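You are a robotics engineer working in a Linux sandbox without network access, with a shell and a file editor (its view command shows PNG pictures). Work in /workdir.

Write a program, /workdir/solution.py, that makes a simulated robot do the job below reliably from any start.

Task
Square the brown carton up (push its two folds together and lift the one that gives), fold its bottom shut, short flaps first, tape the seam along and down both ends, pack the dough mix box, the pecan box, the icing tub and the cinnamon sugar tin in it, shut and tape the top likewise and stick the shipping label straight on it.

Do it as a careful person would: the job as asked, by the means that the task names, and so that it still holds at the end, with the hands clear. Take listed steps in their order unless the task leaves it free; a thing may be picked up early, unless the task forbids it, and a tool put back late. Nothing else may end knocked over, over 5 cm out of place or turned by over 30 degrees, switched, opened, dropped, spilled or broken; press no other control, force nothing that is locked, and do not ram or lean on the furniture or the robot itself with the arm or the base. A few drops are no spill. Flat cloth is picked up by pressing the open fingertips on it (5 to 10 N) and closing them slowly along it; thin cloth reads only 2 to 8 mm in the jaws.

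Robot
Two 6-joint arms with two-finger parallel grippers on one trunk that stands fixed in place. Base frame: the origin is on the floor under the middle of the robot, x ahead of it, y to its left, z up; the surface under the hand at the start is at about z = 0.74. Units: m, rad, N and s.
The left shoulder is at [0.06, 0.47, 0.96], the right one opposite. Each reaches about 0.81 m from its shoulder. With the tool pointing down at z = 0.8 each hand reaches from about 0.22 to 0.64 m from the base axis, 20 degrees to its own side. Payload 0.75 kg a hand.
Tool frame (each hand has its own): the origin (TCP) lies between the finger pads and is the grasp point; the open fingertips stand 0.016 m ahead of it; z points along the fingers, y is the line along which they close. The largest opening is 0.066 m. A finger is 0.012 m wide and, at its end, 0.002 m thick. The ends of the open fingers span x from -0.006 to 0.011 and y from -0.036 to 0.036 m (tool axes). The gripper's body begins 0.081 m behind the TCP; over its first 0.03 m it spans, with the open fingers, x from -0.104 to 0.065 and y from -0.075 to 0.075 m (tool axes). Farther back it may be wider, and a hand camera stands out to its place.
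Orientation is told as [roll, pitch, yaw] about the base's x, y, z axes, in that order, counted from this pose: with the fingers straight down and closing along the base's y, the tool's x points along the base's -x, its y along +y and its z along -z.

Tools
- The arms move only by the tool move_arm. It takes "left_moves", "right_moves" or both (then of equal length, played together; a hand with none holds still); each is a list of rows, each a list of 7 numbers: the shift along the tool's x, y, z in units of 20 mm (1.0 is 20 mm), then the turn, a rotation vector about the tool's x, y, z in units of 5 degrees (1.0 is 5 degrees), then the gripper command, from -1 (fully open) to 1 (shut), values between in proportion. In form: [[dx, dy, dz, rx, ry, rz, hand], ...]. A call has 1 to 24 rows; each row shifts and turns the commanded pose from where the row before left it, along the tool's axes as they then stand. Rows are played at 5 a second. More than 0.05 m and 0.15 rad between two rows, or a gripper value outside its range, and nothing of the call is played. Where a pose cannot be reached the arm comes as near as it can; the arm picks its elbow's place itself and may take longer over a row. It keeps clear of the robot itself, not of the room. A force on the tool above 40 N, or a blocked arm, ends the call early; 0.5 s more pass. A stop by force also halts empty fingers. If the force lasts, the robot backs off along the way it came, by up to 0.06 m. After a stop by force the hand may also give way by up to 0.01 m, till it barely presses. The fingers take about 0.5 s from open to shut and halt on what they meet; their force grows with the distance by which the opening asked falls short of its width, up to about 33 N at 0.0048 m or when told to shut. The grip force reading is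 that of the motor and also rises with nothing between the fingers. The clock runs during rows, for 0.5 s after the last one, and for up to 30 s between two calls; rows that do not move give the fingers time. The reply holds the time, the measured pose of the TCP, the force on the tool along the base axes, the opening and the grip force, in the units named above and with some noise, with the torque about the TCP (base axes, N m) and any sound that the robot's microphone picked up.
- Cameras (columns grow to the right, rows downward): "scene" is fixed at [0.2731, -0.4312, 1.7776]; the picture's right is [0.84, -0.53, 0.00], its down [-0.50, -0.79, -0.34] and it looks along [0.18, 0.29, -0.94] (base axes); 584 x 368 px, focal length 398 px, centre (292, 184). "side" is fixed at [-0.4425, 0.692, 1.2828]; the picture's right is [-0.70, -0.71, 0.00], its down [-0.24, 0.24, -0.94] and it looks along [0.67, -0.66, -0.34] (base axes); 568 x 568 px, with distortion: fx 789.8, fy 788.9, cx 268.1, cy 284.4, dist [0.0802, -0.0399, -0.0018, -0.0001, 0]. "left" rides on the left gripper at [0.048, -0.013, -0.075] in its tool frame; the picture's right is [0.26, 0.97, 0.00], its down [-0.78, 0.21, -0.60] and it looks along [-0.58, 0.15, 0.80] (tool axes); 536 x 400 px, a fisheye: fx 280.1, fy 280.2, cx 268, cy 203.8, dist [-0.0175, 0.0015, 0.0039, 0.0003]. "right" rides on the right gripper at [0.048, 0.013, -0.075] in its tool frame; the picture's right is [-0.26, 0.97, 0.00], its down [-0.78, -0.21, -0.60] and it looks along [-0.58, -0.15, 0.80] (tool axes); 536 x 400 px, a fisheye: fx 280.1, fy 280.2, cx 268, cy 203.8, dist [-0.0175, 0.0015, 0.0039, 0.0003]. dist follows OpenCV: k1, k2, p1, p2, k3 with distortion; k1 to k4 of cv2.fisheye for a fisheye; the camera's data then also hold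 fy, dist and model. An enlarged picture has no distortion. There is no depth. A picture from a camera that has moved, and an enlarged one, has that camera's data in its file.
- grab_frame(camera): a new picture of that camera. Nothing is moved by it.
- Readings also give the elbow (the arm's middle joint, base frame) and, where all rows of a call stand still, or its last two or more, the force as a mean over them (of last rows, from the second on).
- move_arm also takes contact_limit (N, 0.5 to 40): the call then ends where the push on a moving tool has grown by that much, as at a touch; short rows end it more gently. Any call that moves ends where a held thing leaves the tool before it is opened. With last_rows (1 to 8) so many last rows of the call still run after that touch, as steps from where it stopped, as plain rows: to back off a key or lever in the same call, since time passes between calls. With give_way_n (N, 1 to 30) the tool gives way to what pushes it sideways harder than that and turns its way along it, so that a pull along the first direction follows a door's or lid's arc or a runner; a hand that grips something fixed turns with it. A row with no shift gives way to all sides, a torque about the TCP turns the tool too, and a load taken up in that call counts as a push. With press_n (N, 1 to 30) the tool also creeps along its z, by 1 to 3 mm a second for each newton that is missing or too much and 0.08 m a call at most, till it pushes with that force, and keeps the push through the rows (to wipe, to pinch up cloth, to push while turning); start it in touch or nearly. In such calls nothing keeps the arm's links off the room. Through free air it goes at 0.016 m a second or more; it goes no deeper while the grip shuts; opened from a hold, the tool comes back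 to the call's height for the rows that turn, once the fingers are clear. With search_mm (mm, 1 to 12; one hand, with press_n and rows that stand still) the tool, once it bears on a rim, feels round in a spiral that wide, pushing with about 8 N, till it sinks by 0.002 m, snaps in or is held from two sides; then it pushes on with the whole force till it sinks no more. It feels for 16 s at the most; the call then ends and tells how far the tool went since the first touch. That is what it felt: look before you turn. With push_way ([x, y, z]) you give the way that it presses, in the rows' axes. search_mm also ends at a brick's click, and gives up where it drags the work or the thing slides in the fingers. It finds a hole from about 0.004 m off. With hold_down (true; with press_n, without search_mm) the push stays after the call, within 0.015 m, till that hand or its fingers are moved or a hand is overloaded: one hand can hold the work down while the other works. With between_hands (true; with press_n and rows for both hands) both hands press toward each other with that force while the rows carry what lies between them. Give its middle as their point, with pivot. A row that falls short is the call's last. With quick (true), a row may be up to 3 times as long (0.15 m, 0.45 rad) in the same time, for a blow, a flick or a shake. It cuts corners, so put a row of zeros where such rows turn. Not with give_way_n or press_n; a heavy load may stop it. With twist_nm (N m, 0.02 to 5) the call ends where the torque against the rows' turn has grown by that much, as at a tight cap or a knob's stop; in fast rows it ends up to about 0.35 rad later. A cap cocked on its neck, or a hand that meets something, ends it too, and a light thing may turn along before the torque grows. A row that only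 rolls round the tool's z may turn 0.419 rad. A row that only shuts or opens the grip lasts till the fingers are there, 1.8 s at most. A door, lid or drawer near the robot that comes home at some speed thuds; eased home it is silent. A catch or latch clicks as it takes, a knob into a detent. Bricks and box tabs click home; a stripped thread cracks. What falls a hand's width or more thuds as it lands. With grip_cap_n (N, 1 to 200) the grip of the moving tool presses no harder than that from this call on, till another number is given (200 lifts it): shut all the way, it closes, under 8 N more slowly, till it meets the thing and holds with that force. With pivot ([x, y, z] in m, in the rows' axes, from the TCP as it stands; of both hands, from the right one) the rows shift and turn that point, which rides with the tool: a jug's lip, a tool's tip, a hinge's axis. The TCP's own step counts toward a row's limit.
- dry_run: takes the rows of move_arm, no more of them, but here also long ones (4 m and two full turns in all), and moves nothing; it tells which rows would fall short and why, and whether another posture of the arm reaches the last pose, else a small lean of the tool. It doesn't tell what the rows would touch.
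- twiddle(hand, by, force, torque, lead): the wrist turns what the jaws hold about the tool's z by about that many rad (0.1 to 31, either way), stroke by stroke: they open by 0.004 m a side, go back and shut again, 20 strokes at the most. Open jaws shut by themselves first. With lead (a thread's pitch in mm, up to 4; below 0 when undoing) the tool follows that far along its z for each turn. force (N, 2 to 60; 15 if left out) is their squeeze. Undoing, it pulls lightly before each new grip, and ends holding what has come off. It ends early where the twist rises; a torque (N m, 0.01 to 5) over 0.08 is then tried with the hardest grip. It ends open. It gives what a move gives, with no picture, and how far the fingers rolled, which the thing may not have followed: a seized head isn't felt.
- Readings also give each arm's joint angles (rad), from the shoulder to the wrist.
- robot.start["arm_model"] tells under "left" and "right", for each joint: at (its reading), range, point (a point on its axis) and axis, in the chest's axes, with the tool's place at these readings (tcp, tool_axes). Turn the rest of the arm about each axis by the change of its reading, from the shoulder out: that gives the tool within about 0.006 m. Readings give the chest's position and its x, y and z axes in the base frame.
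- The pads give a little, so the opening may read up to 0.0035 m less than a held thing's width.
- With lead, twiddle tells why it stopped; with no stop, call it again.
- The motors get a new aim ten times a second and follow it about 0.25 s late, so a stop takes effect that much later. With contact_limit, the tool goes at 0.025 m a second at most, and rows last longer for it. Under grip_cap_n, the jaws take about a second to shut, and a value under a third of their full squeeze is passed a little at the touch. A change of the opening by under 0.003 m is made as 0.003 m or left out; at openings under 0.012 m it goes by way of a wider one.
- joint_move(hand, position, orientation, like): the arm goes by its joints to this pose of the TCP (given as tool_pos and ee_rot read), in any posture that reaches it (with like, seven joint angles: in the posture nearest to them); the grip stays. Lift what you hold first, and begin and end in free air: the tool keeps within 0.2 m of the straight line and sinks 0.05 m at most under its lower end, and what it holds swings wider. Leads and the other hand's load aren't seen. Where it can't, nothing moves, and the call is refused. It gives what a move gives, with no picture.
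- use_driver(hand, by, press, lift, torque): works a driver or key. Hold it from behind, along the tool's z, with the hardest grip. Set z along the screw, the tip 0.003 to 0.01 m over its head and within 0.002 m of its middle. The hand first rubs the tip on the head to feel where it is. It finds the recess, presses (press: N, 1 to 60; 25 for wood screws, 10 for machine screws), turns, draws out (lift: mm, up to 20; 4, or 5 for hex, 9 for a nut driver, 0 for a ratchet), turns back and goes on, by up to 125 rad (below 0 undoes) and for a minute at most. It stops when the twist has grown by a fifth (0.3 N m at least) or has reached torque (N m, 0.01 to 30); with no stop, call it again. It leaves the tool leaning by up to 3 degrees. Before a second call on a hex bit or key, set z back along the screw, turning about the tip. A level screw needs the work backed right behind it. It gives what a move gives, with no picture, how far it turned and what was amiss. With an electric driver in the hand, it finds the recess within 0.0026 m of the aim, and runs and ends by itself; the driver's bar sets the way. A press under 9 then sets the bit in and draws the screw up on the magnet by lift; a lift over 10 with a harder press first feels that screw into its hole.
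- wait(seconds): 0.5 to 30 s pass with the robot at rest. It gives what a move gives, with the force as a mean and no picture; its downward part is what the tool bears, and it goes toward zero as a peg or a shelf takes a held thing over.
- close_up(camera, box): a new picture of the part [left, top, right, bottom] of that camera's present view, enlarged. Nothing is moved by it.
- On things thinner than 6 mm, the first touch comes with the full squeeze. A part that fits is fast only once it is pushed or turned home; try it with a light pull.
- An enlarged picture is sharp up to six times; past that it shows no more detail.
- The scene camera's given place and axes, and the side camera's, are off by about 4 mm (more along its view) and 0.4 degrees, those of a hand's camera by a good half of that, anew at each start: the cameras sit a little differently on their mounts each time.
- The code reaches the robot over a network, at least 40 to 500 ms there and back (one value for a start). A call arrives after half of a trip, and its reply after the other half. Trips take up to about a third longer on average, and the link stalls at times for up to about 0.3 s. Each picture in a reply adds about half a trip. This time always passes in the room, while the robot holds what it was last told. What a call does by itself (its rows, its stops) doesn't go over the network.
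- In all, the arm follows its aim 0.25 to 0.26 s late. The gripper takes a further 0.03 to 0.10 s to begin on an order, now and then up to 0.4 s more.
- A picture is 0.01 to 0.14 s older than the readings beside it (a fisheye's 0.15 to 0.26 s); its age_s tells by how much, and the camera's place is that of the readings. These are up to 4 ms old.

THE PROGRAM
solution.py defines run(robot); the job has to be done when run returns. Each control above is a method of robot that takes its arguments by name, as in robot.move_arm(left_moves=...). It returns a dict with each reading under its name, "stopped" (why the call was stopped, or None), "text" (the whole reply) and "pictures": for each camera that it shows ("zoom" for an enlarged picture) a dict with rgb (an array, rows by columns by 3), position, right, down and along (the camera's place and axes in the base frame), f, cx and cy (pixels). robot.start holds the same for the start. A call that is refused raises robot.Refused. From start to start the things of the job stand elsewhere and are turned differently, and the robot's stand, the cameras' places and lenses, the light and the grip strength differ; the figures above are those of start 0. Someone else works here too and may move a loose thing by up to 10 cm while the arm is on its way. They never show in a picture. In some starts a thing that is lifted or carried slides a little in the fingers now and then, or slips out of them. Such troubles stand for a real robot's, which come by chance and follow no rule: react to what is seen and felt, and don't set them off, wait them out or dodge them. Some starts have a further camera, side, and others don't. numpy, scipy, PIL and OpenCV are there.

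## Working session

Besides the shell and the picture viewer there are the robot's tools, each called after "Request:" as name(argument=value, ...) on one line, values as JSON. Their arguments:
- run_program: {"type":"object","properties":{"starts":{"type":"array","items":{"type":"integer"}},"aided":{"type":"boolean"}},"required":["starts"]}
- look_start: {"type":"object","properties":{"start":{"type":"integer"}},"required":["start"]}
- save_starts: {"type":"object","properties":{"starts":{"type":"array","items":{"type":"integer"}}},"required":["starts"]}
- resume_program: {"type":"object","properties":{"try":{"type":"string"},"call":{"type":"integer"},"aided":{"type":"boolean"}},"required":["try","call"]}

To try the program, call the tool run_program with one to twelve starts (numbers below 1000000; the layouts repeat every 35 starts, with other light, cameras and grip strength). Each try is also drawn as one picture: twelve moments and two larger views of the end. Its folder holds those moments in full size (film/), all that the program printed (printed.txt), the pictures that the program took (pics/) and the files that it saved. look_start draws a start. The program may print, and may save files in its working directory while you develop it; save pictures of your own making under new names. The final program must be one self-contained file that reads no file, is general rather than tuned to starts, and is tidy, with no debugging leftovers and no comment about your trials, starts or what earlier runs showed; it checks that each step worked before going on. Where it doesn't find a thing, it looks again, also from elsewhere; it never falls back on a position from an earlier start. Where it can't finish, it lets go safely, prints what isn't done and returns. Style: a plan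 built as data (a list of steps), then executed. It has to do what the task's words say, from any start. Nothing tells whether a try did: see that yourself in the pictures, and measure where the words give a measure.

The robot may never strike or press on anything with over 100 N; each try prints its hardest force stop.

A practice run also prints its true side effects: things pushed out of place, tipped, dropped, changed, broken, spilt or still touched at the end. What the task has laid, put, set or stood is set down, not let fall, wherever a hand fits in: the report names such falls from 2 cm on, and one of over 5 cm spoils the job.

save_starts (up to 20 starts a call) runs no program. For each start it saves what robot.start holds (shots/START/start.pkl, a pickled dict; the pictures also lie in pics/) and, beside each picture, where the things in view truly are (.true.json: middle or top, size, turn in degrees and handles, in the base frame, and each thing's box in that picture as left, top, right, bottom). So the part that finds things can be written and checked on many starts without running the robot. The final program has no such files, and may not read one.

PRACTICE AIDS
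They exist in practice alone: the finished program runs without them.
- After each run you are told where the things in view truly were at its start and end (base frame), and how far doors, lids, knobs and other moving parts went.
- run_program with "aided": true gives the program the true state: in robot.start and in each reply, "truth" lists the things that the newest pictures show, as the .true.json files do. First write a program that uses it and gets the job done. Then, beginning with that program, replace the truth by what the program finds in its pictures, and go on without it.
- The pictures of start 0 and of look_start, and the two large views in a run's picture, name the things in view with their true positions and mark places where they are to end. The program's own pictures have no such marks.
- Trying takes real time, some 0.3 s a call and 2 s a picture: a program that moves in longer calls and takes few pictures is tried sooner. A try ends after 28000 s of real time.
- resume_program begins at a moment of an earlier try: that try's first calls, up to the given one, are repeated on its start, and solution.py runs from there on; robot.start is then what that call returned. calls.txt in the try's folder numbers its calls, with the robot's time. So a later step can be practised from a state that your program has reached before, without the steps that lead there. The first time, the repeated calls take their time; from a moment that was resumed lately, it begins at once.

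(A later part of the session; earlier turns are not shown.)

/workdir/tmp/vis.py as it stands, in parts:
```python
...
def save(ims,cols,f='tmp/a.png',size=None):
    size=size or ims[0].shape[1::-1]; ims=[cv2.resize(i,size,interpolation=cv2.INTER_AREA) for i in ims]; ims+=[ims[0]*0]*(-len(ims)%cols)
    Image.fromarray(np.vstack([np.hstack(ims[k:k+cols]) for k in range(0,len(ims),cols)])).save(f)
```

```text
truly, parts that move: brown carton left bottom flap turns from 90 (shut) to 0 (open) degrees: 0 at the start, 0 to 103.4 on the way, 89.7 at the end; brown carton front bottom flap turns from 90 (shut) to 0 (open) degrees: 0 at the start, 0 to 90.3 on the way, 90 at the end; brown carton left wall turns from 90 (shut) to 0 (open) degrees: 2 at the start, 2 to 135 on the way, 91.3 at the end; brown carton back bottom flap turns from 90 (shut) to 0 (open) degrees: 0 at the start, -27.1 to 90.3 on the way, 90 at the end; brown carton left top flap turns from 90 (shut) to 0 (open) degrees: 0 at the start, -1.1 to 104 on the way, 89.9 at the end; brown carton back wall turns from 90 (shut) to 0 (open) degrees: 178 at the start, 45 to 178 on the way, 88.7 at the end; brown carton front top flap turns from 90 (shut) to 0 (open) degrees: 0 at the start, -49 to 90.3 on the way, 90.2 at the end; brown carton right bottom flap turns from 90 (shut) to 0 (open) degrees: -0 at the start, -0 to 96.8 on the way, 89.7 at the end
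The carton is packed, taped and labelled.

start 329: the program ran to its end; ended at 1355 s after 1032 calls; force stops 0; side effects: none; picture: runs/138_start329/film.png
truly, at the start (base frame, m): brown carton middle [0.376, -0.228, 0.742], turned -73.0 degrees; dough mix box middle [0.427, 0.167, 0.779], turned -84.0 degrees; brown carton inside top [0.329, -0.242, 0.828], turned -73.0 degrees; pecan box middle [0.34, 0.067, 0.771], turned -84.0 degrees; icing tub middle [0.336, 0.187, 0.774], turned -87.0 degrees; cinnamon sugar tin middle [0.433, 0.052, 0.78], turned -87.0 degrees; shipping label middle [0.521, 0.068, 0.815], turned -97.0 degrees; brown carton left wall middle [0.366, -0.194, 0.749], turned to 2.0 degrees (shut 90.0, open 0.0); brown carton left bottom flap middle [0.275, -0.221, 0.749], turned to 0.0 degrees (shut 90.0, open 0.0); brown carton front bottom flap middle [0.282, -0.256, 0.742], turned to 0.0 degrees (shut 90.0, open 0.0); packing board middle [0.383, 0.121, 0.742], turned -87.0 degrees; brown carton left top flap middle [0.457, -0.166, 0.749], turned to 0.0 degrees (shut 90.0, open 0.0); brown carton front top flap middle [0.471, -0.199, 0.742], turned to 0.0 degrees (shut 90.0, open 0.0); brown carton back wall middle [0.426, -0.39, 0.752], turned to 178.0 degrees (shut 90.0, open 0.0); brown carton back bottom flap middle [0.331, -0.419, 0.752], turned to 0.0 degrees (shut 90.0, open 0.0); brown carton back top flap middle [0.52, -0.361, 0.752], turned to 0.0 degrees (shut 90.0, open 0.0)
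truly, at the end (base frame, m): brown carton middle [0.46, -0.119, 0.797], turned -44.0 degrees; dough mix box middle [0.404, -0.247, 0.781], turned -43.0 degrees; brown carton inside top [0.4, -0.182, 0.748], turned -44.0 degrees; pecan box middle [0.391, -0.118, 0.773], turned 137.0 degrees; icing tub middle [0.333, -0.165, 0.776], turned -130.0 degrees; cinnamon sugar tin middle [0.463, -0.197, 0.782], turned -37.0 degrees; shipping label middle [0.374, -0.211, 0.855], turned -135.0 degrees; brown carton back top flap middle [0.367, -0.211, 0.853], turned to 90.1 degrees (shut 90.0, open 0.0); brown carton back wall middle [0.337, -0.242, 0.797], turned to 88.8 degrees (shut 90.0, open 0.0); brown carton right top flap middle [0.455, -0.234, 0.849], turned to 89.9 degrees (shut 90.0, open 0.0); red tape gun middle [0.482, -0.591, 0.769], turned 11.0 degrees; brown carton right wall middle [0.486, -0.265, 0.797], turned to 91.2 degrees (shut 90.0, open 0.0); brown carton left top flap middle [0.341, -0.127, 0.849], turned to 89.9 degrees (shut 90.0, open 0.0); brown carton front top flap middle [0.43, -0.15, 0.853], turned to 90.2 degrees (shut 90.0, open 0.0); brown carton back bottom flap middle [0.367, -0.211, 0.742], turned to 90.0 degrees (shut 90.0, open 0.0); brown carton left wall middle [0.31, -0.096, 0.797], turned to 91.2 degrees (shut 90.0, open 0.0)
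truly, parts that move: brown carton left wall turns from 90 (shut) to 0 (open) degrees: 2 at the start, 2 to 135 on the way, 91.2 at the end; brown carton left bottom flap turns from 90 (shut) to 0 (open) degrees: 0 at the start, 0 to 104.2 on the way, 89.7 at the end; brown carton front bottom flap turns from 90 (shut) to 0 (open) degrees: 0 at the start, -1.2 to 90.3 on the way, 90 at the end; brown carton left top flap turns from 90 (shut) to 0 (open) degrees: 0 at the start, -0.8 to 103.9 on the way, 89.9 at the end; brown carton front top flap turns from 90 (shut) to 0 (open) degrees: 0 at the start, -48.2 to 90.3 on the way, 90.2 at the end; brown carton back wall turns from 90 (shut) to 0 (open) degrees: 178 at the start, 45 to 178 on the way, 88.8 at the end; brown carton back bottom flap turns from 90 (shut) to 0 (open) degrees: 0 at the start, -27.2 to 90.3 on the way, 90 at the end; brown carton back top flap turns from 90 (shut) to 0 (open) degrees: 0 at the start, -52.7 to 90.3 on the way, 90.1 at the end
The carton is packed, taped and labelled.

start 330: the program ran to its end; ended at 2069 s after 1368 calls; force stops 0; side effects: none; picture: runs/138_start330/film.png
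truly, at the start (base frame, m): brown carton middle [0.41, -0.185, 0.742], turned -90.0 degrees; dough mix box middle [0.396, 0.118, 0.779], turned -87.0 degrees; brown carton inside top [0.36, -0.185, 0.828], turned -90.0 degrees; pecan box middle [0.304, 0.023, 0.771], turned -87.0 degrees; icing tub middle [0.306, 0.143, 0.774], turned -90.0 degrees; cinnamon sugar tin middle [0.396, 0.003, 0.78], turned -90.0 degrees; shipping label middle [0.514, 0.06, 0.815], turned -90.0 degrees; packing board middle [0.35, 0.075, 0.742], turned -90.0 degrees; brown carton back wall middle [0.41, -0.355, 0.752], turned to 178.0 degrees (shut 90.0, open 0.0); brown carton back bottom flap middle [0.311, -0.355, 0.752], turned to 0.0 degrees (shut 90.0, open 0.0); label feeder middle [0.54, 0.06, 0.777], turned -90.0 degrees; brown carton right bottom flap middle [0.315, -0.39, 0.745], turned to -0.0 degrees (shut 90.0, open 0.0); brown carton front bottom flap middle [0.311, -0.185, 0.742], turned to 0.0 degrees (shut 90.0, open 0.0); brown carton left wall middle [0.41, -0.15, 0.749], turned to 2.0 degrees (shut 90.0, open 0.0); brown carton left bottom flap middle [0.315, -0.15, 0.749], turned to 0.0 degrees (shut 90.0, open 0.0); brown carton back top flap middle [0.509, -0.355, 0.752], turned to 0.0 degrees (shut 90.0, open 0.0)
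truly, at the end (base frame, m): brown carton middle [0.451, -0.112, 0.797], turned -43.0 degrees; dough mix box middle [0.395, -0.237, 0.781], turned -44.0 degrees; brown carton inside top [0.392, -0.175, 0.748], turned -43.0 degrees; pecan box middle [0.382, -0.111, 0.773], turned 137.0 degrees; icing tub middle [0.325, -0.161, 0.776], turned -134.0 degrees; cinnamon sugar tin middle [0.469, -0.178, 0.782], turned -13.0 degrees; shipping label middle [0.405, 0.441, 0.74], turned 7.0 degrees; brown carton back top flap middle [0.358, -0.204, 0.853], turned to 89.9 degrees (shut 90.0, open 0.0); brown carton back wall middle [0.329, -0.235, 0.797], turned to 88.5 degrees (shut 90.0, open 0.0); brown carton right top flap middle [0.448, -0.227, 0.849], turned to 89.7 degrees (shut 90.0, open 0.0); red tape gun middle [0.442, -0.611, 0.769], turned 11.0 degrees; brown carton right wall middle [0.479, -0.257, 0.797], turned to 91.6 degrees (shut 90.0, open 0.0); brown carton left top flap middle [0.332, -0.12, 0.849], turned to 89.7 degrees (shut 90.0, open 0.0); brown carton front top flap middle [0.422, -0.143, 0.853], turned to 90.0 degrees (shut 90.0, open 0.0); brown carton back bottom flap middle [0.358, -0.204, 0.742], turned to 90.0 degrees (shut 90.0, open 0.0); brown carton right bottom flap middle [0.448, -0.227, 0.745], turned to 89.7 degrees (shut 90.0, open 0.0)
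truly, parts that move: brown carton back wall turns from 90 (shut) to 0 (open) degrees: 178 at the start, 45 to 178 on the way, 88.5 at the end; brown carton back bottom flap turns from 90 (shut) to 0 (open) degrees: 0 at the start, -26 to 90.3 on the way, 90 at the end; brown carton right bottom flap turns from 90 (shut) to 0 (open) degrees: -0 at the start, -0 to 97.8 on the way, 89.7 at the end; brown carton front bottom flap turns from 90 (shut) to 0 (open) degrees: 0 at the start, -1.5 to 90.3 on the way, 90 at the end; brown carton left wall turns from 90 (shut) to 0 (open) degrees: 2 at the start, 2 to 135 on the way, 91.6 at the end; brown carton left bottom flap turns from 90 (shut) to 0 (open) degrees: 0 at the start, 0 to 102.8 on the way, 89.7 at the end; brown carton back top flap turns from 90 (shut) to 0 (open) degrees: 0 at the start, -51.3 to 90.3 on the way, 89.9 at the end; brown carton front top flap turns from 90 (shut) to 0 (open) degrees: 0 at the start, -51 to 90.3 on the way, 90 at the end
Setback: a move was stopped: stopped in row 7 (left hand): the held thing left the tool; the commanded pose is now the measured one.
Setback: the label does not lie straight on the carton.
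Setback: the label does not lie straight on the carton.
Setback: the label does not lie straight on the carton.
Setback: the label does not lie straight on the carton.
Setback: the label does not lie straight on the carton.
Setback: the label does not lie straight on the carton.
Setback: the label does not lie straight on the carton.
Could not press the label down: the label does not lie straight on the carton.
Not done: press the label down.

start 331: the program ran to its end; ended at 1444 s after 1084 calls; force stops 0; side effects: none; picture: runs/138_start331/film.png
truly, at the start (base frame, m): brown carton middle [0.431, -0.074, 0.742], turned -81.0 degrees; dough mix box middle [0.353, 0.255, 0.779], turned 83.0 degrees; brown carton inside top [0.382, -0.082, 0.828], turned -81.0 degrees; pecan box middle [0.46, 0.332, 0.771], turned 83.0 degrees; icing tub middle [0.437, 0.214, 0.774], turned 80.0 degrees; cinnamon sugar tin middle [0.373, 0.368, 0.78], turned 80.0 degrees; shipping label middle [0.603, 0.167, 0.815], turned -82.0 degrees; brown carton left bottom flap middle [0.332, -0.054, 0.749], turned to 0.0 degrees (shut 90.0, open 0.0); brown carton front bottom flap middle [0.333, -0.089, 0.742], turned to 0.0 degrees (shut 90.0, open 0.0); brown carton left wall middle [0.426, -0.039, 0.749], turned to 2.0 degrees (shut 90.0, open 0.0); brown carton back bottom flap middle [0.359, -0.257, 0.752], turned to 0.0 degrees (shut 90.0, open 0.0); brown carton left top flap middle [0.52, -0.025, 0.749], turned to 0.0 degrees (shut 90.0, open 0.0); packing board middle [0.406, 0.289, 0.742], turned 80.0 degrees; brown carton front top flap middle [0.529, -0.059, 0.742], turned to 0.0 degrees (shut 90.0, open 0.0); brown carton back wall middle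 [0.457, -0.242, 0.752], turned to 178.0 degrees (shut 90.0, open 0.0); brown carton right bottom flap middle [0.368, -0.291, 0.745], turned to -0.0 degrees (shut 90.0, open 0.0)
truly, at the end (base frame, m): brown carton middle [0.437, -0.12, 0.797], turned -42.0 degrees; dough mix box middle [0.378, -0.247, 0.781], turned 138.0 degrees; brown carton inside top [0.379, -0.185, 0.748], turned -42.0 degrees; pecan box middle [0.364, -0.121, 0.773], turned -40.0 degrees; icing tub middle [0.308, -0.171, 0.776], turned 38.0 degrees; cinnamon sugar tin middle [0.44, -0.193, 0.782], turned 105.0 degrees; shipping label middle [0.35, -0.209, 0.855], turned -132.0 degrees; brown carton back top flap middle [0.346, -0.214, 0.853], turned to 90.1 degrees (shut 90.0, open 0.0); brown carton back wall middle [0.317, -0.246, 0.797], turned to 88.4 degrees (shut 90.0, open 0.0); brown carton right top flap middle [0.436, -0.235, 0.849], turned to 89.9 degrees (shut 90.0, open 0.0); red tape gun middle [0.475, -0.544, 0.769], turned 12.0 degrees; brown carton right wall middle [0.467, -0.265, 0.797], turned to 91.6 degrees (shut 90.0, open 0.0); packing board middle [0.406, 0.289, 0.742], turned 80.0 degrees; brown carton left top flap middle [0.318, -0.131, 0.849], turned to 89.9 degrees (shut 90.0, open 0.0); brown carton front top flap middle [0.408, -0.152, 0.853], turned to 90.2 degrees (shut 90.0, open 0.0); brown carton back bottom flap middle [0.346, -0.214, 0.742], turned to 90.0 degrees (shut 90.0, open 0.0)
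truly, parts that move: brown carton left bottom flap turns from 90 (shut) to 0 (open) degrees: 0 at the start, 0 to 103 on the way, 89.7 at the end; brown carton front bottom flap turns from 90 (shut) to 0 (open) degrees: 0 at the start, -1.3 to 90.3 on the way, 90 at the end; brown carton left wall turns from 90 (shut) to 0 (open) degrees: 2 at the start, 2 to 135 on the way, 91.6 at the end; brown carton back bottom flap turns from 90 (shut) to 0 (open) degrees: 0 at the start, -26 to 90.3 on the way, 90 at the end; brown carton left top flap turns from 90 (shut) to 0 (open) degrees: 0 at the start, -0.5 to 103.6 on the way, 89.9 at the end; brown carton front top flap turns from 90 (shut) to 0 (open) degrees: 0 at the start, -47.6 to 90.3 on the way, 90.2 at the end; brown carton back wall turns from 90 (shut) to 0 (open) degrees: 178 at the start, 45 to 178 on the way, 88.4 at the end; brown carton right bottom flap turns from 90 (shut) to 0 (open) degrees: -0 at the start, -0 to 98.3 on the way, 89.7 at the end
Setback: the fold does not give.
The carton is packed, taped and labelled.

start 332: the program ran to its end; ended at 1316 s after 981 calls; force stops 0; side effects: none; picture: runs/138_start332/film.png
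truly, at the start (base frame, m): brown carton middle [0.46, -0.085, 0.742], turned -90.0 degrees; dough mix box middle [0.339, 0.175, 0.779], turned 102.0 degrees; brown carton inside top [0.41, -0.085, 0.828], turned -90.0 degrees; pecan box middle [0.415, 0.284, 0.771], turned 102.0 degrees; icing tub middle [0.432, 0.165, 0.774], turned 99.0 degrees; cinnamon sugar tin middle [0.321, 0.289, 0.78], turned 99.0 degrees; shipping label middle [0.564, 0.16, 0.815], turned -90.0 degrees; brown carton left bottom flap middle [0.365, -0.05, 0.749], turned to 0.0 degrees (shut 90.0, open 0.0); brown carton front bottom flap middle [0.361, -0.085, 0.742], turned to 0.0 degrees (shut 90.0, open 0.0); packing board middle [0.378, 0.225, 0.742], turned 99.0 degrees; brown carton left wall middle [0.46, -0.05, 0.749], turned to 2.0 degrees (shut 90.0, open 0.0); brown carton back bottom flap middle [0.361, -0.255, 0.752], turned to 0.0 degrees (shut 90.0, open 0.0); brown carton back wall middle [0.46, -0.255, 0.752], turned to 178.0 degrees (shut 90.0, open 0.0); label feeder middle [0.59, 0.16, 0.777], turned -90.0 degrees; brown carton left top flap middle [0.555, -0.05, 0.749], turned to 0.0 degrees (shut 90.0, open 0.0); brown carton front top flap middle [0.559, -0.085, 0.742], turned to 0.0 degrees (shut 90.0, open 0.0)
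truly, at the end (base frame, m): brown carton middle [0.455, -0.123, 0.797], turned -44.0 degrees; dough mix box middle [0.396, -0.247, 0.781], turned 138.0 degrees; brown carton inside top [0.395, -0.186, 0.748], turned -44.0 degrees; pecan box middle [0.382, -0.12, 0.773], turned -41.0 degrees; icing tub middle [0.327, -0.171, 0.776], turned 56.0 degrees; cinnamon sugar tin middle [0.456, -0.193, 0.782], turned -120.0 degrees; shipping label middle [0.37, -0.213, 0.855], turned -133.0 degrees; brown carton back top flap middle [0.36, -0.214, 0.853], turned to 90.1 degrees (shut 90.0, open 0.0); brown carton back wall middle [0.33, -0.245, 0.797], turned to 87.9 degrees (shut 90.0, open 0.0); brown carton right top flap middle [0.451, -0.237, 0.849], turned to 89.9 degrees (shut 90.0, open 0.0); red tape gun middle [0.494, -0.498, 0.769], turned 15.0 degrees; brown carton right wall middle [0.481, -0.268, 0.797], turned to 92.1 degrees (shut 90.0, open 0.0); brown carton left top flap middle [0.334, -0.131, 0.849], turned to 89.9 degrees (shut 90.0, open 0.0); brown carton front top flap middle [0.425, -0.155, 0.853], turned to 90.2 degrees (shut 90.0, open 0.0); packing board middle [0.378, 0.225, 0.742], turned 99.0 degrees; brown carton back bottom flap middle [0.36, -0.214, 0.742], turned to 90.0 degrees (shut 90.0, open 0.0)
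truly, parts that move: brown carton left bottom flap turns from 90 (shut) to 0 (open) degrees: 0 at the start, 0 to 100.9 on the way, 89.7 at the end; brown carton front bottom flap turns from 90 (shut) to 0 (open) degrees: 0 at the start, -0.1 to 90.3 on the way, 90 at the end; brown carton left wall turns from 90 (shut) to 0 (open) degrees: 2 at the start, 2 to 135 on the way, 92.1 at the end; brown carton back bottom flap turns from 90 (shut) to 0 (open) degrees: 0 at the start, -15.4 to 90.3 on the way, 90 at the end; brown carton back wall turns from 90 (shut) to 0 (open) degrees: 178 at the start, 45 to 178 on the way, 87.9 at the end; brown carton left top flap turns from 90 (shut) to 0 (open) degrees: 0 at the start, 0 to 106.1 on the way, 89.9 at the end; brown carton front top flap turns from 90 (shut) to 0 (open) degrees: 0 at the start, -45.9 to 90.3 on the way, 90.2 at the end; brown carton back top flap turns from 90 (shut) to 0 (open) degrees: 0 at the start, -52.2 to 90.3 on the way, 90.1 at the end
Setback: a move was stopped: stopped in row 8 (left hand): the held thing left the tool; the commanded pose is now the measured one.
The carton is packed, taped and labelled.

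start 333: the program ran to its end; ended at 1461 s after 1082 calls; force stops 0; side effects: none; picture: runs/138_start333/film.png
truly, at the start (base frame, m): brown carton middle [0.449, -0.265, 0.742], turned -95.0 degrees; dough mix box middle [0.433, 0.041, 0.779], turned -176.0 degrees; brown carton inside top [0.4, -0.261, 0.828], turned -95.0 degrees; pecan box middle [0.336, 0.131, 0.771], turned -176.0 degrees; icing tub middle [0.456, 0.131, 0.774], turned -179.0 degrees; cinnamon sugar tin middle [0.318, 0.039, 0.78], turned -179.0 degrees; shipping label middle [0.575, 0.002, 0.815], turned -116.0 degrees; packing board middle [0.389, 0.086, 0.742], turned -179.0 degrees; brown carton front bottom flap middle [0.351, -0.258, 0.742], turned to 0.0 degrees (shut 90.0, open 0.0); brown carton back bottom flap middle [0.337, -0.427, 0.752], turned to 0.0 degrees (shut 90.0, open 0.0); brown carton left bottom flap middle [0.357, -0.223, 0.749], turned to 0.0 degrees (shut 90.0, open 0.0); label feeder middle [0.598, -0.01, 0.777], turned -116.0 degrees; brown carton back wall middle [0.436, -0.435, 0.752], turned to 178.0 degrees (shut 90.0, open 0.0); brown carton left wall middle [0.452, -0.23, 0.749], turned to 2.0 degrees (shut 90.0, open 0.0); brown carton front top flap middle [0.548, -0.273, 0.742], turned to 0.0 degrees (shut 90.0, open 0.0); brown carton left top flap middle [0.547, -0.238, 0.749], turned to 0.0 degrees (shut 90.0, open 0.0)
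truly, at the end (base frame, m): brown carton middle [0.464, -0.116, 0.797], turned -45.0 degrees; dough mix box middle [0.402, -0.243, 0.781], turned 136.0 degrees; brown carton inside top [0.403, -0.178, 0.748], turned -45.0 degrees; pecan box middle [0.399, -0.109, 0.773], turned 138.0 degrees; icing tub middle [0.34, -0.161, 0.776], turned 137.0 degrees; cinnamon sugar tin middle [0.465, -0.197, 0.782], turned -102.0 degrees; shipping label middle [0.376, -0.203, 0.855], turned -135.0 degrees; brown carton back top flap middle [0.369, -0.206, 0.853], turned to 90.1 degrees (shut 90.0, open 0.0); brown carton back wall middle [0.338, -0.236, 0.797], turned to 88.8 degrees (shut 90.0, open 0.0); brown carton right top flap middle [0.458, -0.231, 0.849], turned to 89.9 degrees (shut 90.0, open 0.0); brown carton right wall middle [0.487, -0.263, 0.797], turned to 91.2 degrees (shut 90.0, open 0.0); brown carton left top flap middle [0.345, -0.122, 0.849], turned to 89.9 degrees (shut 90.0, open 0.0); brown carton front top flap middle [0.433, -0.147, 0.853], turned to 90.2 degrees (shut 90.0, open 0.0); brown carton back bottom flap middle [0.369, -0.206, 0.742], turned to 90.0 degrees (shut 90.0, open 0.0); red tape gun middle [0.512, -0.665, 0.769], turned 18.0 degrees
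truly, parts that move: brown carton front bottom flap turns from 90 (shut) to 0 (open) degrees: 0 at the start, -1.3 to 90.3 on the way, 90 at the end; brown carton back bottom flap turns from 90 (shut) to 0 (open) degrees: 0 at the start, -27.1 to 90.3 on the way, 90 at the end; brown carton left bottom flap turns from 90 (shut) to 0 (open) degrees: 0 at the start, -0.2 to 103.9 on the way, 89.7 at the end; brown carton back wall turns from 90 (shut) to 0 (open) degrees: 178 at the start, 45 to 178 on the way, 88.8 at the end; brown carton left wall turns from 90 (shut) to 0 (open) degrees: 2 at the start, 2 to 135 on the way, 91.2 at the end; brown carton front top flap turns from 90 (shut) to 0 (open) degrees: 0 at the start, -47.9 to 90.3 on the way, 90.2 at the end; brown carton left top flap turns from 90 (shut) to 0 (open) degrees: 0 at the start, 0 to 103.7 on the way, 89.9 at the end; brown carton back top flap turns from 90 (shut) to 0 (open) degrees: 0 at the start, -52.7 to 90.3 on the way, 90.1 at the end
Setback: the fold does not give.
The carton is packed, taped and labelled.

start 334: the program ran to its end; ended at 1679 s after 1118 calls; force stops 0; side effects: none; picture: runs/138_start334/film.png
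truly, at the start (base frame, m): brown carton middle [0.481, -0.158, 0.742], turned -96.0 degrees; dough mix box middle [0.367, 0.116, 0.779], turned 95.0 degrees; brown carton inside top [0.432, -0.152, 0.828], turned -96.0 degrees; pecan box middle [0.456, 0.214, 0.771], turned 95.0 degrees; icing tub middle [0.458, 0.094, 0.774], turned 92.0 degrees; cinnamon sugar tin middle [0.364, 0.231, 0.78], turned 92.0 degrees; shipping label middle [0.641, 0.115, 0.815], turned -105.0 degrees; brown carton left bottom flap middle [0.39, -0.113, 0.749], turned to 0.0 degrees (shut 90.0, open 0.0); brown carton front bottom flap middle [0.383, -0.147, 0.742], turned to 0.0 degrees (shut 90.0, open 0.0); brown carton left wall middle [0.485, -0.123, 0.749], turned to 2.0 degrees (shut 90.0, open 0.0); brown carton back bottom flap middle [0.364, -0.316, 0.752], turned to 0.0 degrees (shut 90.0, open 0.0); packing board middle [0.412, 0.161, 0.742], turned 92.0 degrees; brown carton right bottom flap middle [0.364, -0.351, 0.745], turned to -0.0 degrees (shut 90.0, open 0.0); brown carton back wall middle [0.463, -0.327, 0.752], turned to 178.0 degrees (shut 90.0, open 0.0); brown carton left top flap middle [0.579, -0.133, 0.749], turned to 0.0 degrees (shut 90.0, open 0.0); brown carton front top flap middle [0.579, -0.168, 0.742], turned to 0.0 degrees (shut 90.0, open 0.0)
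truly, at the end (base frame, m): brown carton middle [0.482, -0.114, 0.797], turned -43.0 degrees; dough mix box middle [0.419, -0.239, 0.781], turned 137.0 degrees; brown carton inside top [0.422, -0.177, 0.748], turned -43.0 degrees; pecan box middle [0.408, -0.109, 0.773], turned -43.0 degrees; icing tub middle [0.352, -0.16, 0.776], turned 50.0 degrees; cinnamon sugar tin middle [0.479, -0.186, 0.782], turned 146.0 degrees; shipping label middle [0.391, -0.205, 0.855], turned -133.0 degrees; brown carton back top flap middle [0.389, -0.206, 0.853], turned to 90.1 degrees (shut 90.0, open 0.0); brown carton back wall middle [0.36, -0.238, 0.797], turned to 88.5 degrees (shut 90.0, open 0.0); brown carton right top flap middle [0.479, -0.229, 0.849], turned to 89.9 degrees (shut 90.0, open 0.0); brown carton right wall middle [0.51, -0.259, 0.797], turned to 91.5 degrees (shut 90.0, open 0.0); red tape gun middle [0.541, -0.548, 0.769], turned 9.0 degrees; brown carton left top flap middle [0.362, -0.123, 0.849], turned to 89.9 degrees (shut 90.0, open 0.0); brown carton back bottom flap middle [0.389, -0.206, 0.742], turned to 90.0 degrees (shut 90.0, open 0.0); brown carton front top flap middle [0.452, -0.146, 0.853], turned to 90.2 degrees (shut 90.0, open 0.0); brown carton right bottom flap middle [0.479, -0.229, 0.745], turned to 89.7 degrees (shut 90.0, open 0.0)
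truly, parts that move: brown carton left bottom flap turns from 90 (shut) to 0 (open) degrees: 0 at the start, 0 to 103.6 on the way, 89.7 at the end; brown carton front bottom flap turns from 90 (shut) to 0 (open) degrees: 0 at the start, -1.3 to 90.3 on the way, 90 at the end; brown carton left wall turns from 90 (shut) to 0 (open) degrees: 2 at the start, 2 to 135 on the way, 91.5 at the end; brown carton back bottom flap turns from 90 (shut) to 0 (open) degrees: 0 at the start, -25.2 to 90.3 on the way, 90 at the end; brown carton right bottom flap turns from 90 (shut) to 0 (open) degrees: -0 at the start, -0 to 94.1 on the way, 89.7 at the end; brown carton back wall turns from 90 (shut) to 0 (open) degrees: 178 at the start, 45 to 178 on the way, 88.5 at the end; brown carton left top flap turns from 90 (shut) to 0 (open) degrees: 0 at the start, -1.3 to 104.4 on the way, 89.9 at the end; brown carton front top flap turns from 90 (shut) to 0 (open) degrees: 0 at the start, -48.9 to 90.3 on the way, 90.2 at the end
Setback: the tape does not stick.
The carton is packed, taped and labelled.

start 335: the program ran to its end; ended at 1603 s after 1087 calls; force stops 0; side effects: none; picture: runs/138_start335/film.png
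truly, at the start (base frame, m): brown carton middle [0.431, -0.182, 0.742], turned -85.0 degrees; dough mix box middle [0.318, 0.087, 0.779], turned 79.0 degrees; brown carton inside top [0.382, -0.186, 0.828], turned -85.0 degrees; pecan box middle [0.431, 0.157, 0.771], turned 79.0 degrees; icing tub middle [0.4, 0.041, 0.774], turned 76.0 degrees; cinnamon sugar tin middle [0.347, 0.198, 0.78], turned 76.0 degrees; shipping label middle [0.555, 0.049, 0.815], turned -99.0 degrees; brown carton left bottom flap middle [0.334, -0.155, 0.749], turned to 0.0 degrees (shut 90.0, open 0.0); packing board middle [0.374, 0.117, 0.742], turned 76.0 degrees; brown carton left wall middle [0.428, -0.147, 0.749], turned to 2.0 degrees (shut 90.0, open 0.0); brown carton front bottom flap middle [0.333, -0.19, 0.742], turned to 0.0 degrees (shut 90.0, open 0.0); brown carton left top flap middle [0.523, -0.139, 0.749], turned to 0.0 degrees (shut 90.0, open 0.0); brown carton front top flap middle [0.53, -0.173, 0.742], turned to 0.0 degrees (shut 90.0, open 0.0); brown carton back bottom flap middle [0.347, -0.359, 0.752], turned to 0.0 degrees (shut 90.0, open 0.0); brown carton back wall middle [0.446, -0.351, 0.752], turned to 178.0 degrees (shut 90.0, open 0.0); label feeder middle [0.58, 0.044, 0.777], turned -99.0 degrees
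truly, at the end (base frame, m): brown carton middle [0.45, -0.115, 0.797], turned -45.0 degrees; dough mix box middle [0.39, -0.241, 0.781], turned 136.0 degrees; brown carton inside top [0.389, -0.177, 0.748], turned -45.0 degrees; pecan box middle [0.38, -0.113, 0.773], turned -44.0 degrees; icing tub middle [0.324, -0.164, 0.776], turned 35.0 degrees; cinnamon sugar tin middle [0.454, -0.193, 0.782], turned 126.0 degrees; shipping label middle [0.369, -0.204, 0.855], turned -134.0 degrees; brown carton back top flap middle [0.355, -0.205, 0.853], turned to 90.1 degrees (shut 90.0, open 0.0); red tape gun middle [0.421, -0.567, 0.769], turned -2.0 degrees; brown carton back wall middle [0.325, -0.236, 0.797], turned to 88.6 degrees (shut 90.0, open 0.0); brown carton right top flap middle [0.444, -0.23, 0.849], turned to 89.9 degrees (shut 90.0, open 0.0); brown carton right wall middle [0.474, -0.261, 0.797], turned to 91.4 degrees (shut 90.0, open 0.0); brown carton left top flap middle [0.331, -0.121, 0.849], turned to 89.9 degrees (shut 90.0, open 0.0); brown carton front top flap middle [0.42, -0.146, 0.853], turned to 90.2 degrees (shut 90.0, open 0.0); brown carton back bottom flap middle [0.355, -0.205, 0.742], turned to 90.0 degrees (shut 90.0, open 0.0)
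truly, parts that move: brown carton left bottom flap turns from 90 (shut) to 0 (open) degrees: 0 at the start, 0 to 103.2 on the way, 89.7 at the end; brown carton left wall turns from 90 (shut) to 0 (open) degrees: 2 at the start, 2 to 135 on the way, 91.4 at the end; brown carton front bottom flap turns from 90 (shut) to 0 (open) degrees: 0 at the start, -1.3 to 90.3 on the way, 90 at the end; brown carton left top flap turns from 90 (shut) to 0 (open) degrees: 0 at the start, 0 to 100.5 on the way, 89.9 at the end; brown carton front top flap turns from 90 (shut) to 0 (open) degrees: 0 at the start, -46.8 to 90.3 on the way, 90.2 at the end; brown carton back bottom flap turns from 90 (shut) to 0 (open) degrees: 0 at the start, -16.3 to 90.3 on the way, 90 at the end; brown carton back wall turns from 90 (shut) to 0 (open) degrees: 178 at the start, 45 to 178 on the way, 88.6 at the end; brown carton back top flap turns from 90 (shut) to 0 (open) degrees: 0 at the start, -53.5 to 90.3 on the way, 90.1 at the end
The carton is packed, taped and labelled.

start 336: the program ran to its end; ended at 1411 s after 970 calls; force stops 0; side effects: none; picture: runs/138_start336/film.png
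truly, at the start (base frame, m): brown carton middle [0.373, -0.06, 0.742], turned -79.0 degrees; dough mix box middle [0.326, 0.194, 0.779], turned 116.0 degrees; brown carton inside top [0.324, -0.07, 0.828], turned -79.0 degrees; pecan box middle [0.374, 0.318, 0.771], turned 116.0 degrees; icing tub middle [0.419, 0.206, 0.774], turned 113.0 degrees; cinnamon sugar tin middle [0.282, 0.3, 0.78], turned 113.0 degrees; shipping label middle [0.52, 0.24, 0.815], turned -85.0 degrees; brown carton left wall middle [0.366, -0.025, 0.749], turned to 2.0 degrees (shut 90.0, open 0.0); brown carton left bottom flap middle [0.273, -0.044, 0.749], turned to 0.0 degrees (shut 90.0, open 0.0); brown carton front bottom flap middle [0.276, -0.079, 0.742], turned to 0.0 degrees (shut 90.0, open 0.0); brown carton left top flap middle [0.459, -0.007, 0.749], turned to 0.0 degrees (shut 90.0, open 0.0); brown carton front top flap middle [0.47, -0.04, 0.742], turned to 0.0 degrees (shut 90.0, open 0.0); brown carton back wall middle [0.406, -0.226, 0.752], turned to 178.0 degrees (shut 90.0, open 0.0); brown carton back bottom flap middle [0.31, -0.246, 0.752], turned to 0.0 degrees (shut 90.0, open 0.0); packing board middle [0.352, 0.252, 0.742], turned 113.0 degrees; brown carton back top flap middle [0.503, -0.207, 0.752], turned to 0.0 degrees (shut 90.0, open 0.0)
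truly, at the end (base frame, m): brown carton middle [0.467, -0.115, 0.797], turned -49.0 degrees; dough mix box middle [0.397, -0.236, 0.781], turned 133.0 degrees; brown carton inside top [0.402, -0.172, 0.748], turned -49.0 degrees; pecan box middle [0.398, -0.105, 0.773], turned -47.0 degrees; icing tub middle [0.336, -0.152, 0.776], turned 67.0 degrees; shipping label middle [0.373, -0.193, 0.855], turned -139.0 degrees; red tape gun middle [0.426, -0.486, 0.769], turned 27.0 degrees; brown carton back top flap middle [0.366, -0.197, 0.853], turned to 90.1 degrees (shut 90.0, open 0.0); brown carton back wall middle [0.333, -0.226, 0.797], turned to 88.7 degrees (shut 90.0, open 0.0); brown carton right top flap middle [0.453, -0.229, 0.849], turned to 89.9 degrees (shut 90.0, open 0.0); packing board middle [0.352, 0.252, 0.742], turned 113.0 degrees; brown carton right wall middle [0.48, -0.262, 0.797], turned to 91.3 degrees (shut 90.0, open 0.0); brown carton front top flap middle [0.434, -0.143, 0.853], turned to 90.2 degrees (shut 90.0, open 0.0); brown carton left top flap middle [0.348, -0.112, 0.849], turned to 89.9 degrees (shut 90.0, open 0.0); brown carton back bottom flap middle [0.366, -0.197, 0.742], turned to 90.0 degrees (shut 90.0, open 0.0); brown carton right bottom flap middle [0.453, -0.229, 0.745], turned to 89.7 degrees (shut 90.0, open 0.0)
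truly, parts that move: brown carton left wall turns from 90 (shut) to 0 (open) degrees: 2 at the start, 2 to 135 on the way, 91.3 at the end; brown carton left bottom flap turns from 90 (shut) to 0 (open) degrees: 0 at the start, 0 to 108.9 on the way, 89.7 at the end; brown carton front bottom flap turns from 90 (shut) to 0 (open) degrees: 0 at the start, -1.5 to 90.3 on the way, 90 at the end; brown carton left top flap turns from 90 (shut) to 0 (open) degrees: 0 at the start, -1.2 to 99.8 on the way, 89.9 at the end; brown carton front top flap turns from 90 (shut) to 0 (open) degrees: 0 at the start, -43.4 to 90.3 on the way, 90.2 at the end; brown carton back wall turns from 90 (shut) to 0 (open) degrees: 178 at the start, 45 to 178 on the way, 88.7 at the end; brown carton back bottom flap turns from 90 (shut) to 0 (open) degrees: 0 at the start, -16.8 to 90.3 on the way, 90 at the end; brown carton back top flap turns from 90 (shut) to 0 (open) degrees: 0 at the start, -53.2 to 90.3 on the way, 90.1 at the end
The carton is packed, taped and labelled.

start 337: the program ran to its end; ended at 1451 s after 1014 calls; force stops 0; side effects: none; picture: runs/138_start337/film.png
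truly, at the start (base frame, m): brown carton middle [0.421, -0.211, 0.742], turned -68.0 degrees; dough mix box middle [0.326, 0.149, 0.779], turned 75.0 degrees; brown carton inside top [0.375, -0.23, 0.828], turned -68.0 degrees; pecan box middle [0.443, 0.211, 0.771], turned 75.0 degrees; icing tub middle [0.404, 0.098, 0.774], turned 72.0 degrees; cinnamon sugar tin middle [0.362, 0.259, 0.78], turned 72.0 degrees; shipping label middle [0.582, 0.085, 0.815], turned -124.0 degrees; brown carton left bottom flap middle [0.319, -0.215, 0.749], turned to 0.0 degrees (shut 90.0, open 0.0); brown carton front bottom flap middle [0.329, -0.249, 0.742], turned to 0.0 degrees (shut 90.0, open 0.0); brown carton left wall middle [0.407, -0.178, 0.749], turned to 2.0 degrees (shut 90.0, open 0.0); brown carton left top flap middle [0.495, -0.142, 0.749], turned to 0.0 degrees (shut 90.0, open 0.0); brown carton back bottom flap middle [0.394, -0.406, 0.752], turned to 0.0 degrees (shut 90.0, open 0.0); brown carton front top flap middle [0.512, -0.173, 0.742], turned to 0.0 degrees (shut 90.0, open 0.0); brown carton back wall middle [0.486, -0.368, 0.752], turned to 178.0 degrees (shut 90.0, open 0.0); brown carton right bottom flap middle [0.411, -0.437, 0.745], turned to -0.0 degrees (shut 90.0, open 0.0); brown carton right wall middle [0.499, -0.401, 0.745], turned to 2.0 degrees (shut 90.0, open 0.0)
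truly, at the end (base frame, m): brown carton middle [0.456, -0.105, 0.797], turned -45.0 degrees; dough mix box middle [0.394, -0.23, 0.781], turned 135.0 degrees; brown carton inside top [0.395, -0.166, 0.748], turned -45.0 degrees; pecan box middle [0.385, -0.103, 0.773], turned -46.0 degrees; icing tub middle [0.327, -0.15, 0.776], turned 29.0 degrees; cinnamon sugar tin middle [0.459, -0.18, 0.782], turned 118.0 degrees; shipping label middle [0.367, -0.19, 0.855], turned -135.0 degrees; brown carton back top flap middle [0.36, -0.193, 0.853], turned to 90.1 degrees (shut 90.0, open 0.0); brown carton back wall middle [0.33, -0.223, 0.797], turned to 88.6 degrees (shut 90.0, open 0.0); brown carton right top flap middle [0.449, -0.219, 0.849], turned to 89.9 degrees (shut 90.0, open 0.0); brown carton right wall middle [0.478, -0.251, 0.797], turned to 91.4 degrees (shut 90.0, open 0.0); red tape gun middle [0.509, -0.634, 0.769], turned 34.0 degrees; brown carton front top flap middle [0.426, -0.135, 0.853], turned to 90.2 degrees (shut 90.0, open 0.0); brown carton left top flap middle [0.337, -0.109, 0.849], turned to 89.9 degrees (shut 90.0, open 0.0); brown carton back bottom flap middle [0.36, -0.193, 0.742], turned to 90.0 degrees (shut 90.0, open 0.0); packing board middle [0.384, 0.176, 0.742], turned 72.0 degrees
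truly, parts that move: brown carton left bottom flap turns from 90 (shut) to 0 (open) degrees: 0 at the start, 0 to 105.7 on the way, 89.7 at the end; brown carton front bottom flap turns from 90 (shut) to 0 (open) degrees: 0 at the start, -1.4 to 90.3 on the way, 90 at the end; brown carton left wall turns from 90 (shut) to 0 (open) degrees: 2 at the start, 2 to 135 on the way, 91.4 at the end; brown carton left top flap turns from 90 (shut) to 0 (open) degrees: 0 at the start, 0 to 104.9 on the way, 89.9 at the end; brown carton back bottom flap turns from 90 (shut) to 0 (open) degrees: 0 at the start, -27.4 to 90.3 on the way, 90 at the end; brown carton front top flap turns from 90 (shut) to 0 (open) degrees: 0 at the start, -41.6 to 90.3 on the way, 90.2 at the end; brown carton back wall turns from 90 (shut) to 0 (open) degrees: 178 at the start, 45 to 178 on the way, 88.6 at the end; brown carton right bottom flap turns from 90 (shut) to 0 (open) degrees: -0 at the start, -0 to 101.2 on the way, 89.7 at the end
The carton is packed, taped and labelled.
```

```bash
cd /workdir; ls runs/138_start330/film; cat tmp/t_ends.py | head -30; for s in 326 330; do ls runs/138_start$s/pics/*.png | xargs -n1 basename | sort -n | awk -F'[_.]' '{printf "%s%s ",$1,substr($2,1,1)}' | rev | cut -c1-600 | rev; echo; done
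```

```text
00_0s.png
01_47s.png
02_95s.png
03_203s.png
04_318s.png
05_494s.png
06_676s.png
07_835s.png
08_1028s.png
09_1410s.png
10_1735s.png
11_2069s.png
import sys,glob,json,re,numpy as np
from PIL import Image,ImageDraw
# after-tape look and after-swivel look of each run
rows=[]
for d in sys.argv[1:]:
    fs=sorted(glob.glob(d+'/pics/*.png'),key=lambda f:int(re.findall(r'(\d+)_',f.split('/')[-1])[0]))
    ns=[(int(f.split('/')[-1].split('_')[0]),f.split('_')[-1][:-4],f) for f in fs]
    gaps=[k for k in range(1,len(ns)) if ns[k][0]-ns[k-1][0]>70]
    k=gaps[0]
    # last stroke of the bottom
    for g in gaps:
        if g<len(ns)-30: k=g
    L=[x for x in ns[k:] if x[1]=='left'][:3]; R=[x for x in ns[k:] if x[1]=='right' and x[0]>L[0][0]][:3]
    rows.append((d[-3:],[L[0][2],R[0][2],L[2][2],R[2][2]]))
n=len(rows); W=Image.new('RGB',(4*2*200,130*((n+1)//2)))
for k,(t,fs) in enumerate(rows):
    for j,f in enumerate(fs):
        W.paste(Image.open(f).convert('RGB').crop((130,0,390,169)).resize((200,130),Image.LANCZOS),(800*(k%2)+200*j,130*(k//2)))
    ImageDraw.Draw(W).text((800*(k%2)+2,130*(k//2)+2),t,fill=(0,0,255))
W.save('/workdir/tmp/a.png')

bash: rev: command not found
bash: rev: command not found
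bash: rev: command not found
bash: rev: command not found
```

View /workdir/runs/138_start326/film.png

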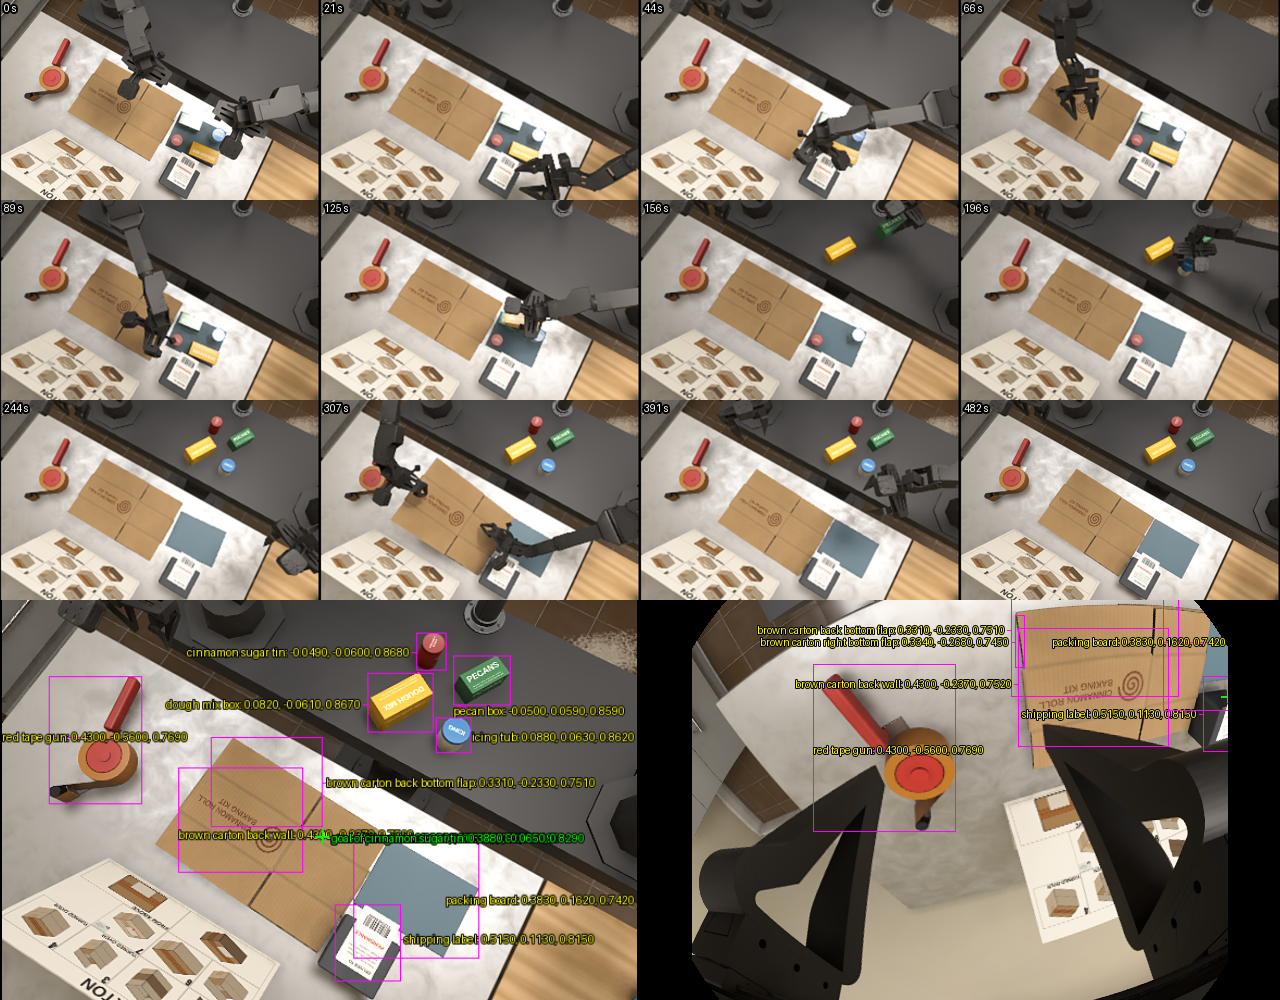

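View /workdir/runs/138_start330/film.png

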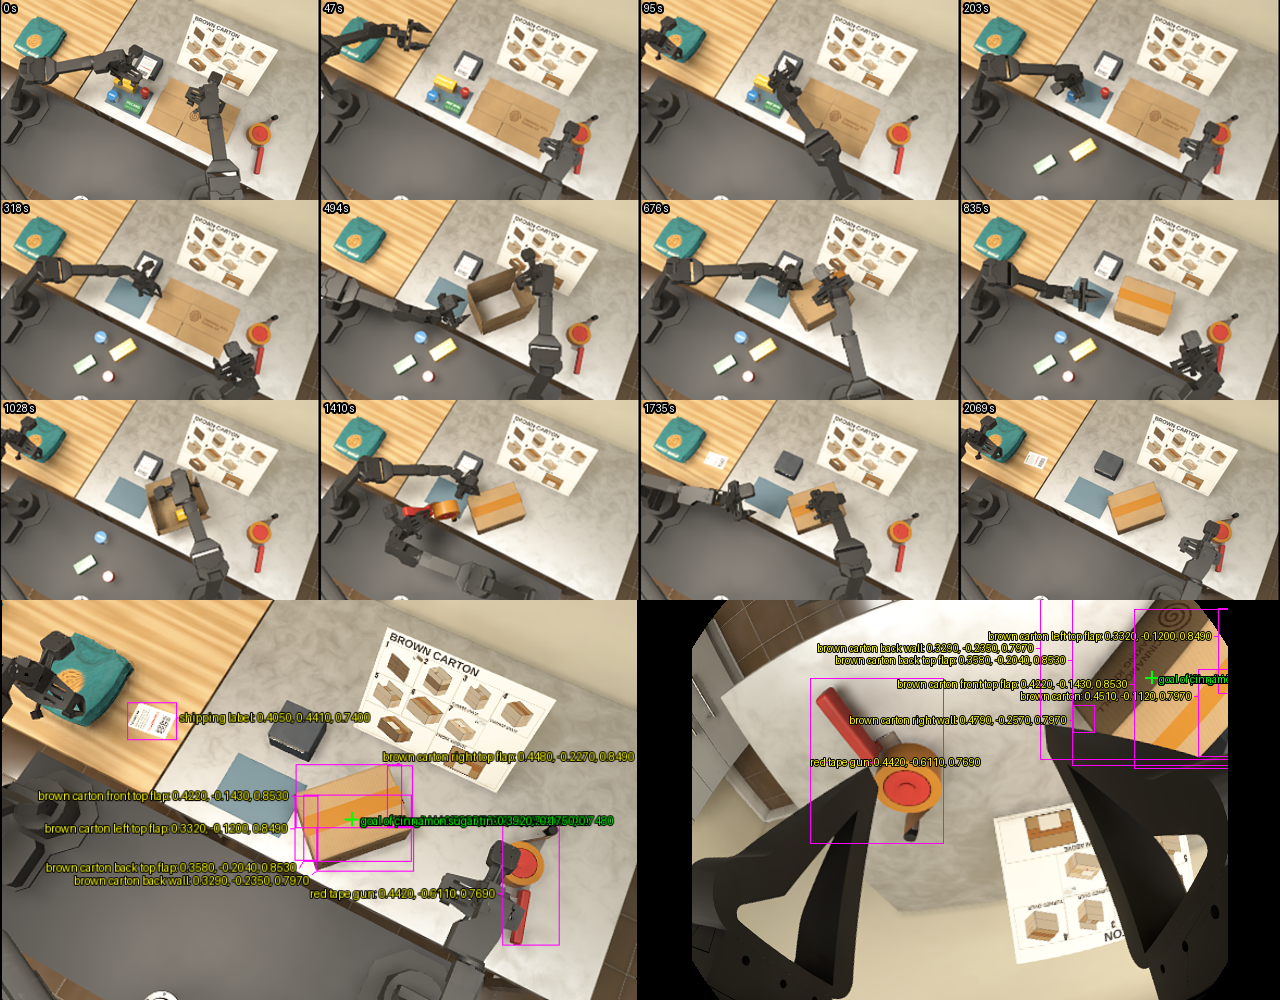

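```bash
cd /workdir; python3 - <<'E'
from PIL import Image,ImageDraw
import glob
ss=[327,328,329,331,332,333,334,335,336,337]
W=Image.new('RGB',(1600,5*330))
for k,s in enumerate(ss):
    d='runs/138_start%d'%s
    fs=sorted(glob.glob(d+'/pics/*.png'),key=lambda f:int(f.split('/')[-1].split('_')[0]))
    z=[f for f in fs if 'zoom' in f][-1]; l=[f for f in fs if 'left' in f][-2:]; r=[f for f in fs if 'right' in f][-2:]
    x,y=800*(k%2),330*(k//2)
    W.paste(Image.open(z).convert('RGB').resize((330,330)),(x,y))
    for j,f in enumerate([l[0],r[0],l[1],r[1]]):
        W.paste(Image.open(f).convert('RGB').crop((90,0,446,250)).resize((235,165),Image.LANCZOS),(x+330+235*(j%2),y+165*(j//2)))
    ImageDraw.Draw(W).text((x+3,y+3),str(s),fill=(0,0,255))
W.save('tmp/b.png')
E
python3 tmp/t_ends.py $(for s in 327 328 329 331 332 333 334 335 336 337; do echo runs/138_start$s; done)
for s in 326 330; do ls runs/138_start$s/pics/*.png | xargs -n1 basename | sort -n | awk -F'[_.]' '{printf "%s%s ",$1,substr($2,1,1)}' | tail -c 800; echo; done
```

```text
000l 000r 000s 000s 006z 007z 008z 012l 018l 027l 034l 040l 047l 057r 063r 071r 078r 084r 091r 098r 103l 104z 131l 132z 162l 163z 190l 191z 221z 226l 229r 235z 237r 282z 287l 290r 298z 302l 305r 313z 317l 320r 328z 332l 335r 343z 347l 350r 358z 362l 365r 
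65r 074r 080r 087r 094r 101r 106l 107z 135l 136z 158l 159z 186l 187z 203l 204z 209l 210z 237z 242l 246r 252z 254l 256r 308z 313l 318r 324z 326l 328r 348z 353l 357r 362z 364l 366r 377z 381l 409z 413r 418r 419z 537r 538z 542z 547l 550r 556z 558l 560r 573z 579l 583r 592z 594l 596r 608z 615l 619r 623z 625l 627r 646z 650l 653r 659z 661r 672z 678l 682r 689r 690z 698z 700l 716r 717z 726z 728l 743r 744z 756z 758l 771r 772z 781z 783l 802z 806l 809r 813z 815l 817r 827z 832l 859z 863r 868r 869z 980r 981z 985z 990l 993r 997l 998z 1008z 1010r 1012z 1015z 1024z 1029l 1032r 1037z 1039l 1079z 1085z 1089l 1093r 1097z 1099l 1137z 1143z 1147l 1151r 1155z 1157l 1197z 1203z 1207l 1211r 1215z 1217l 1256z 1263z 1267l 1271r 1275z 1277l 1316z 1322z 1326l 1330r 1335z 1337l 1371z 1377z 1381l 1385r 1389z 1391l 1432z 
```

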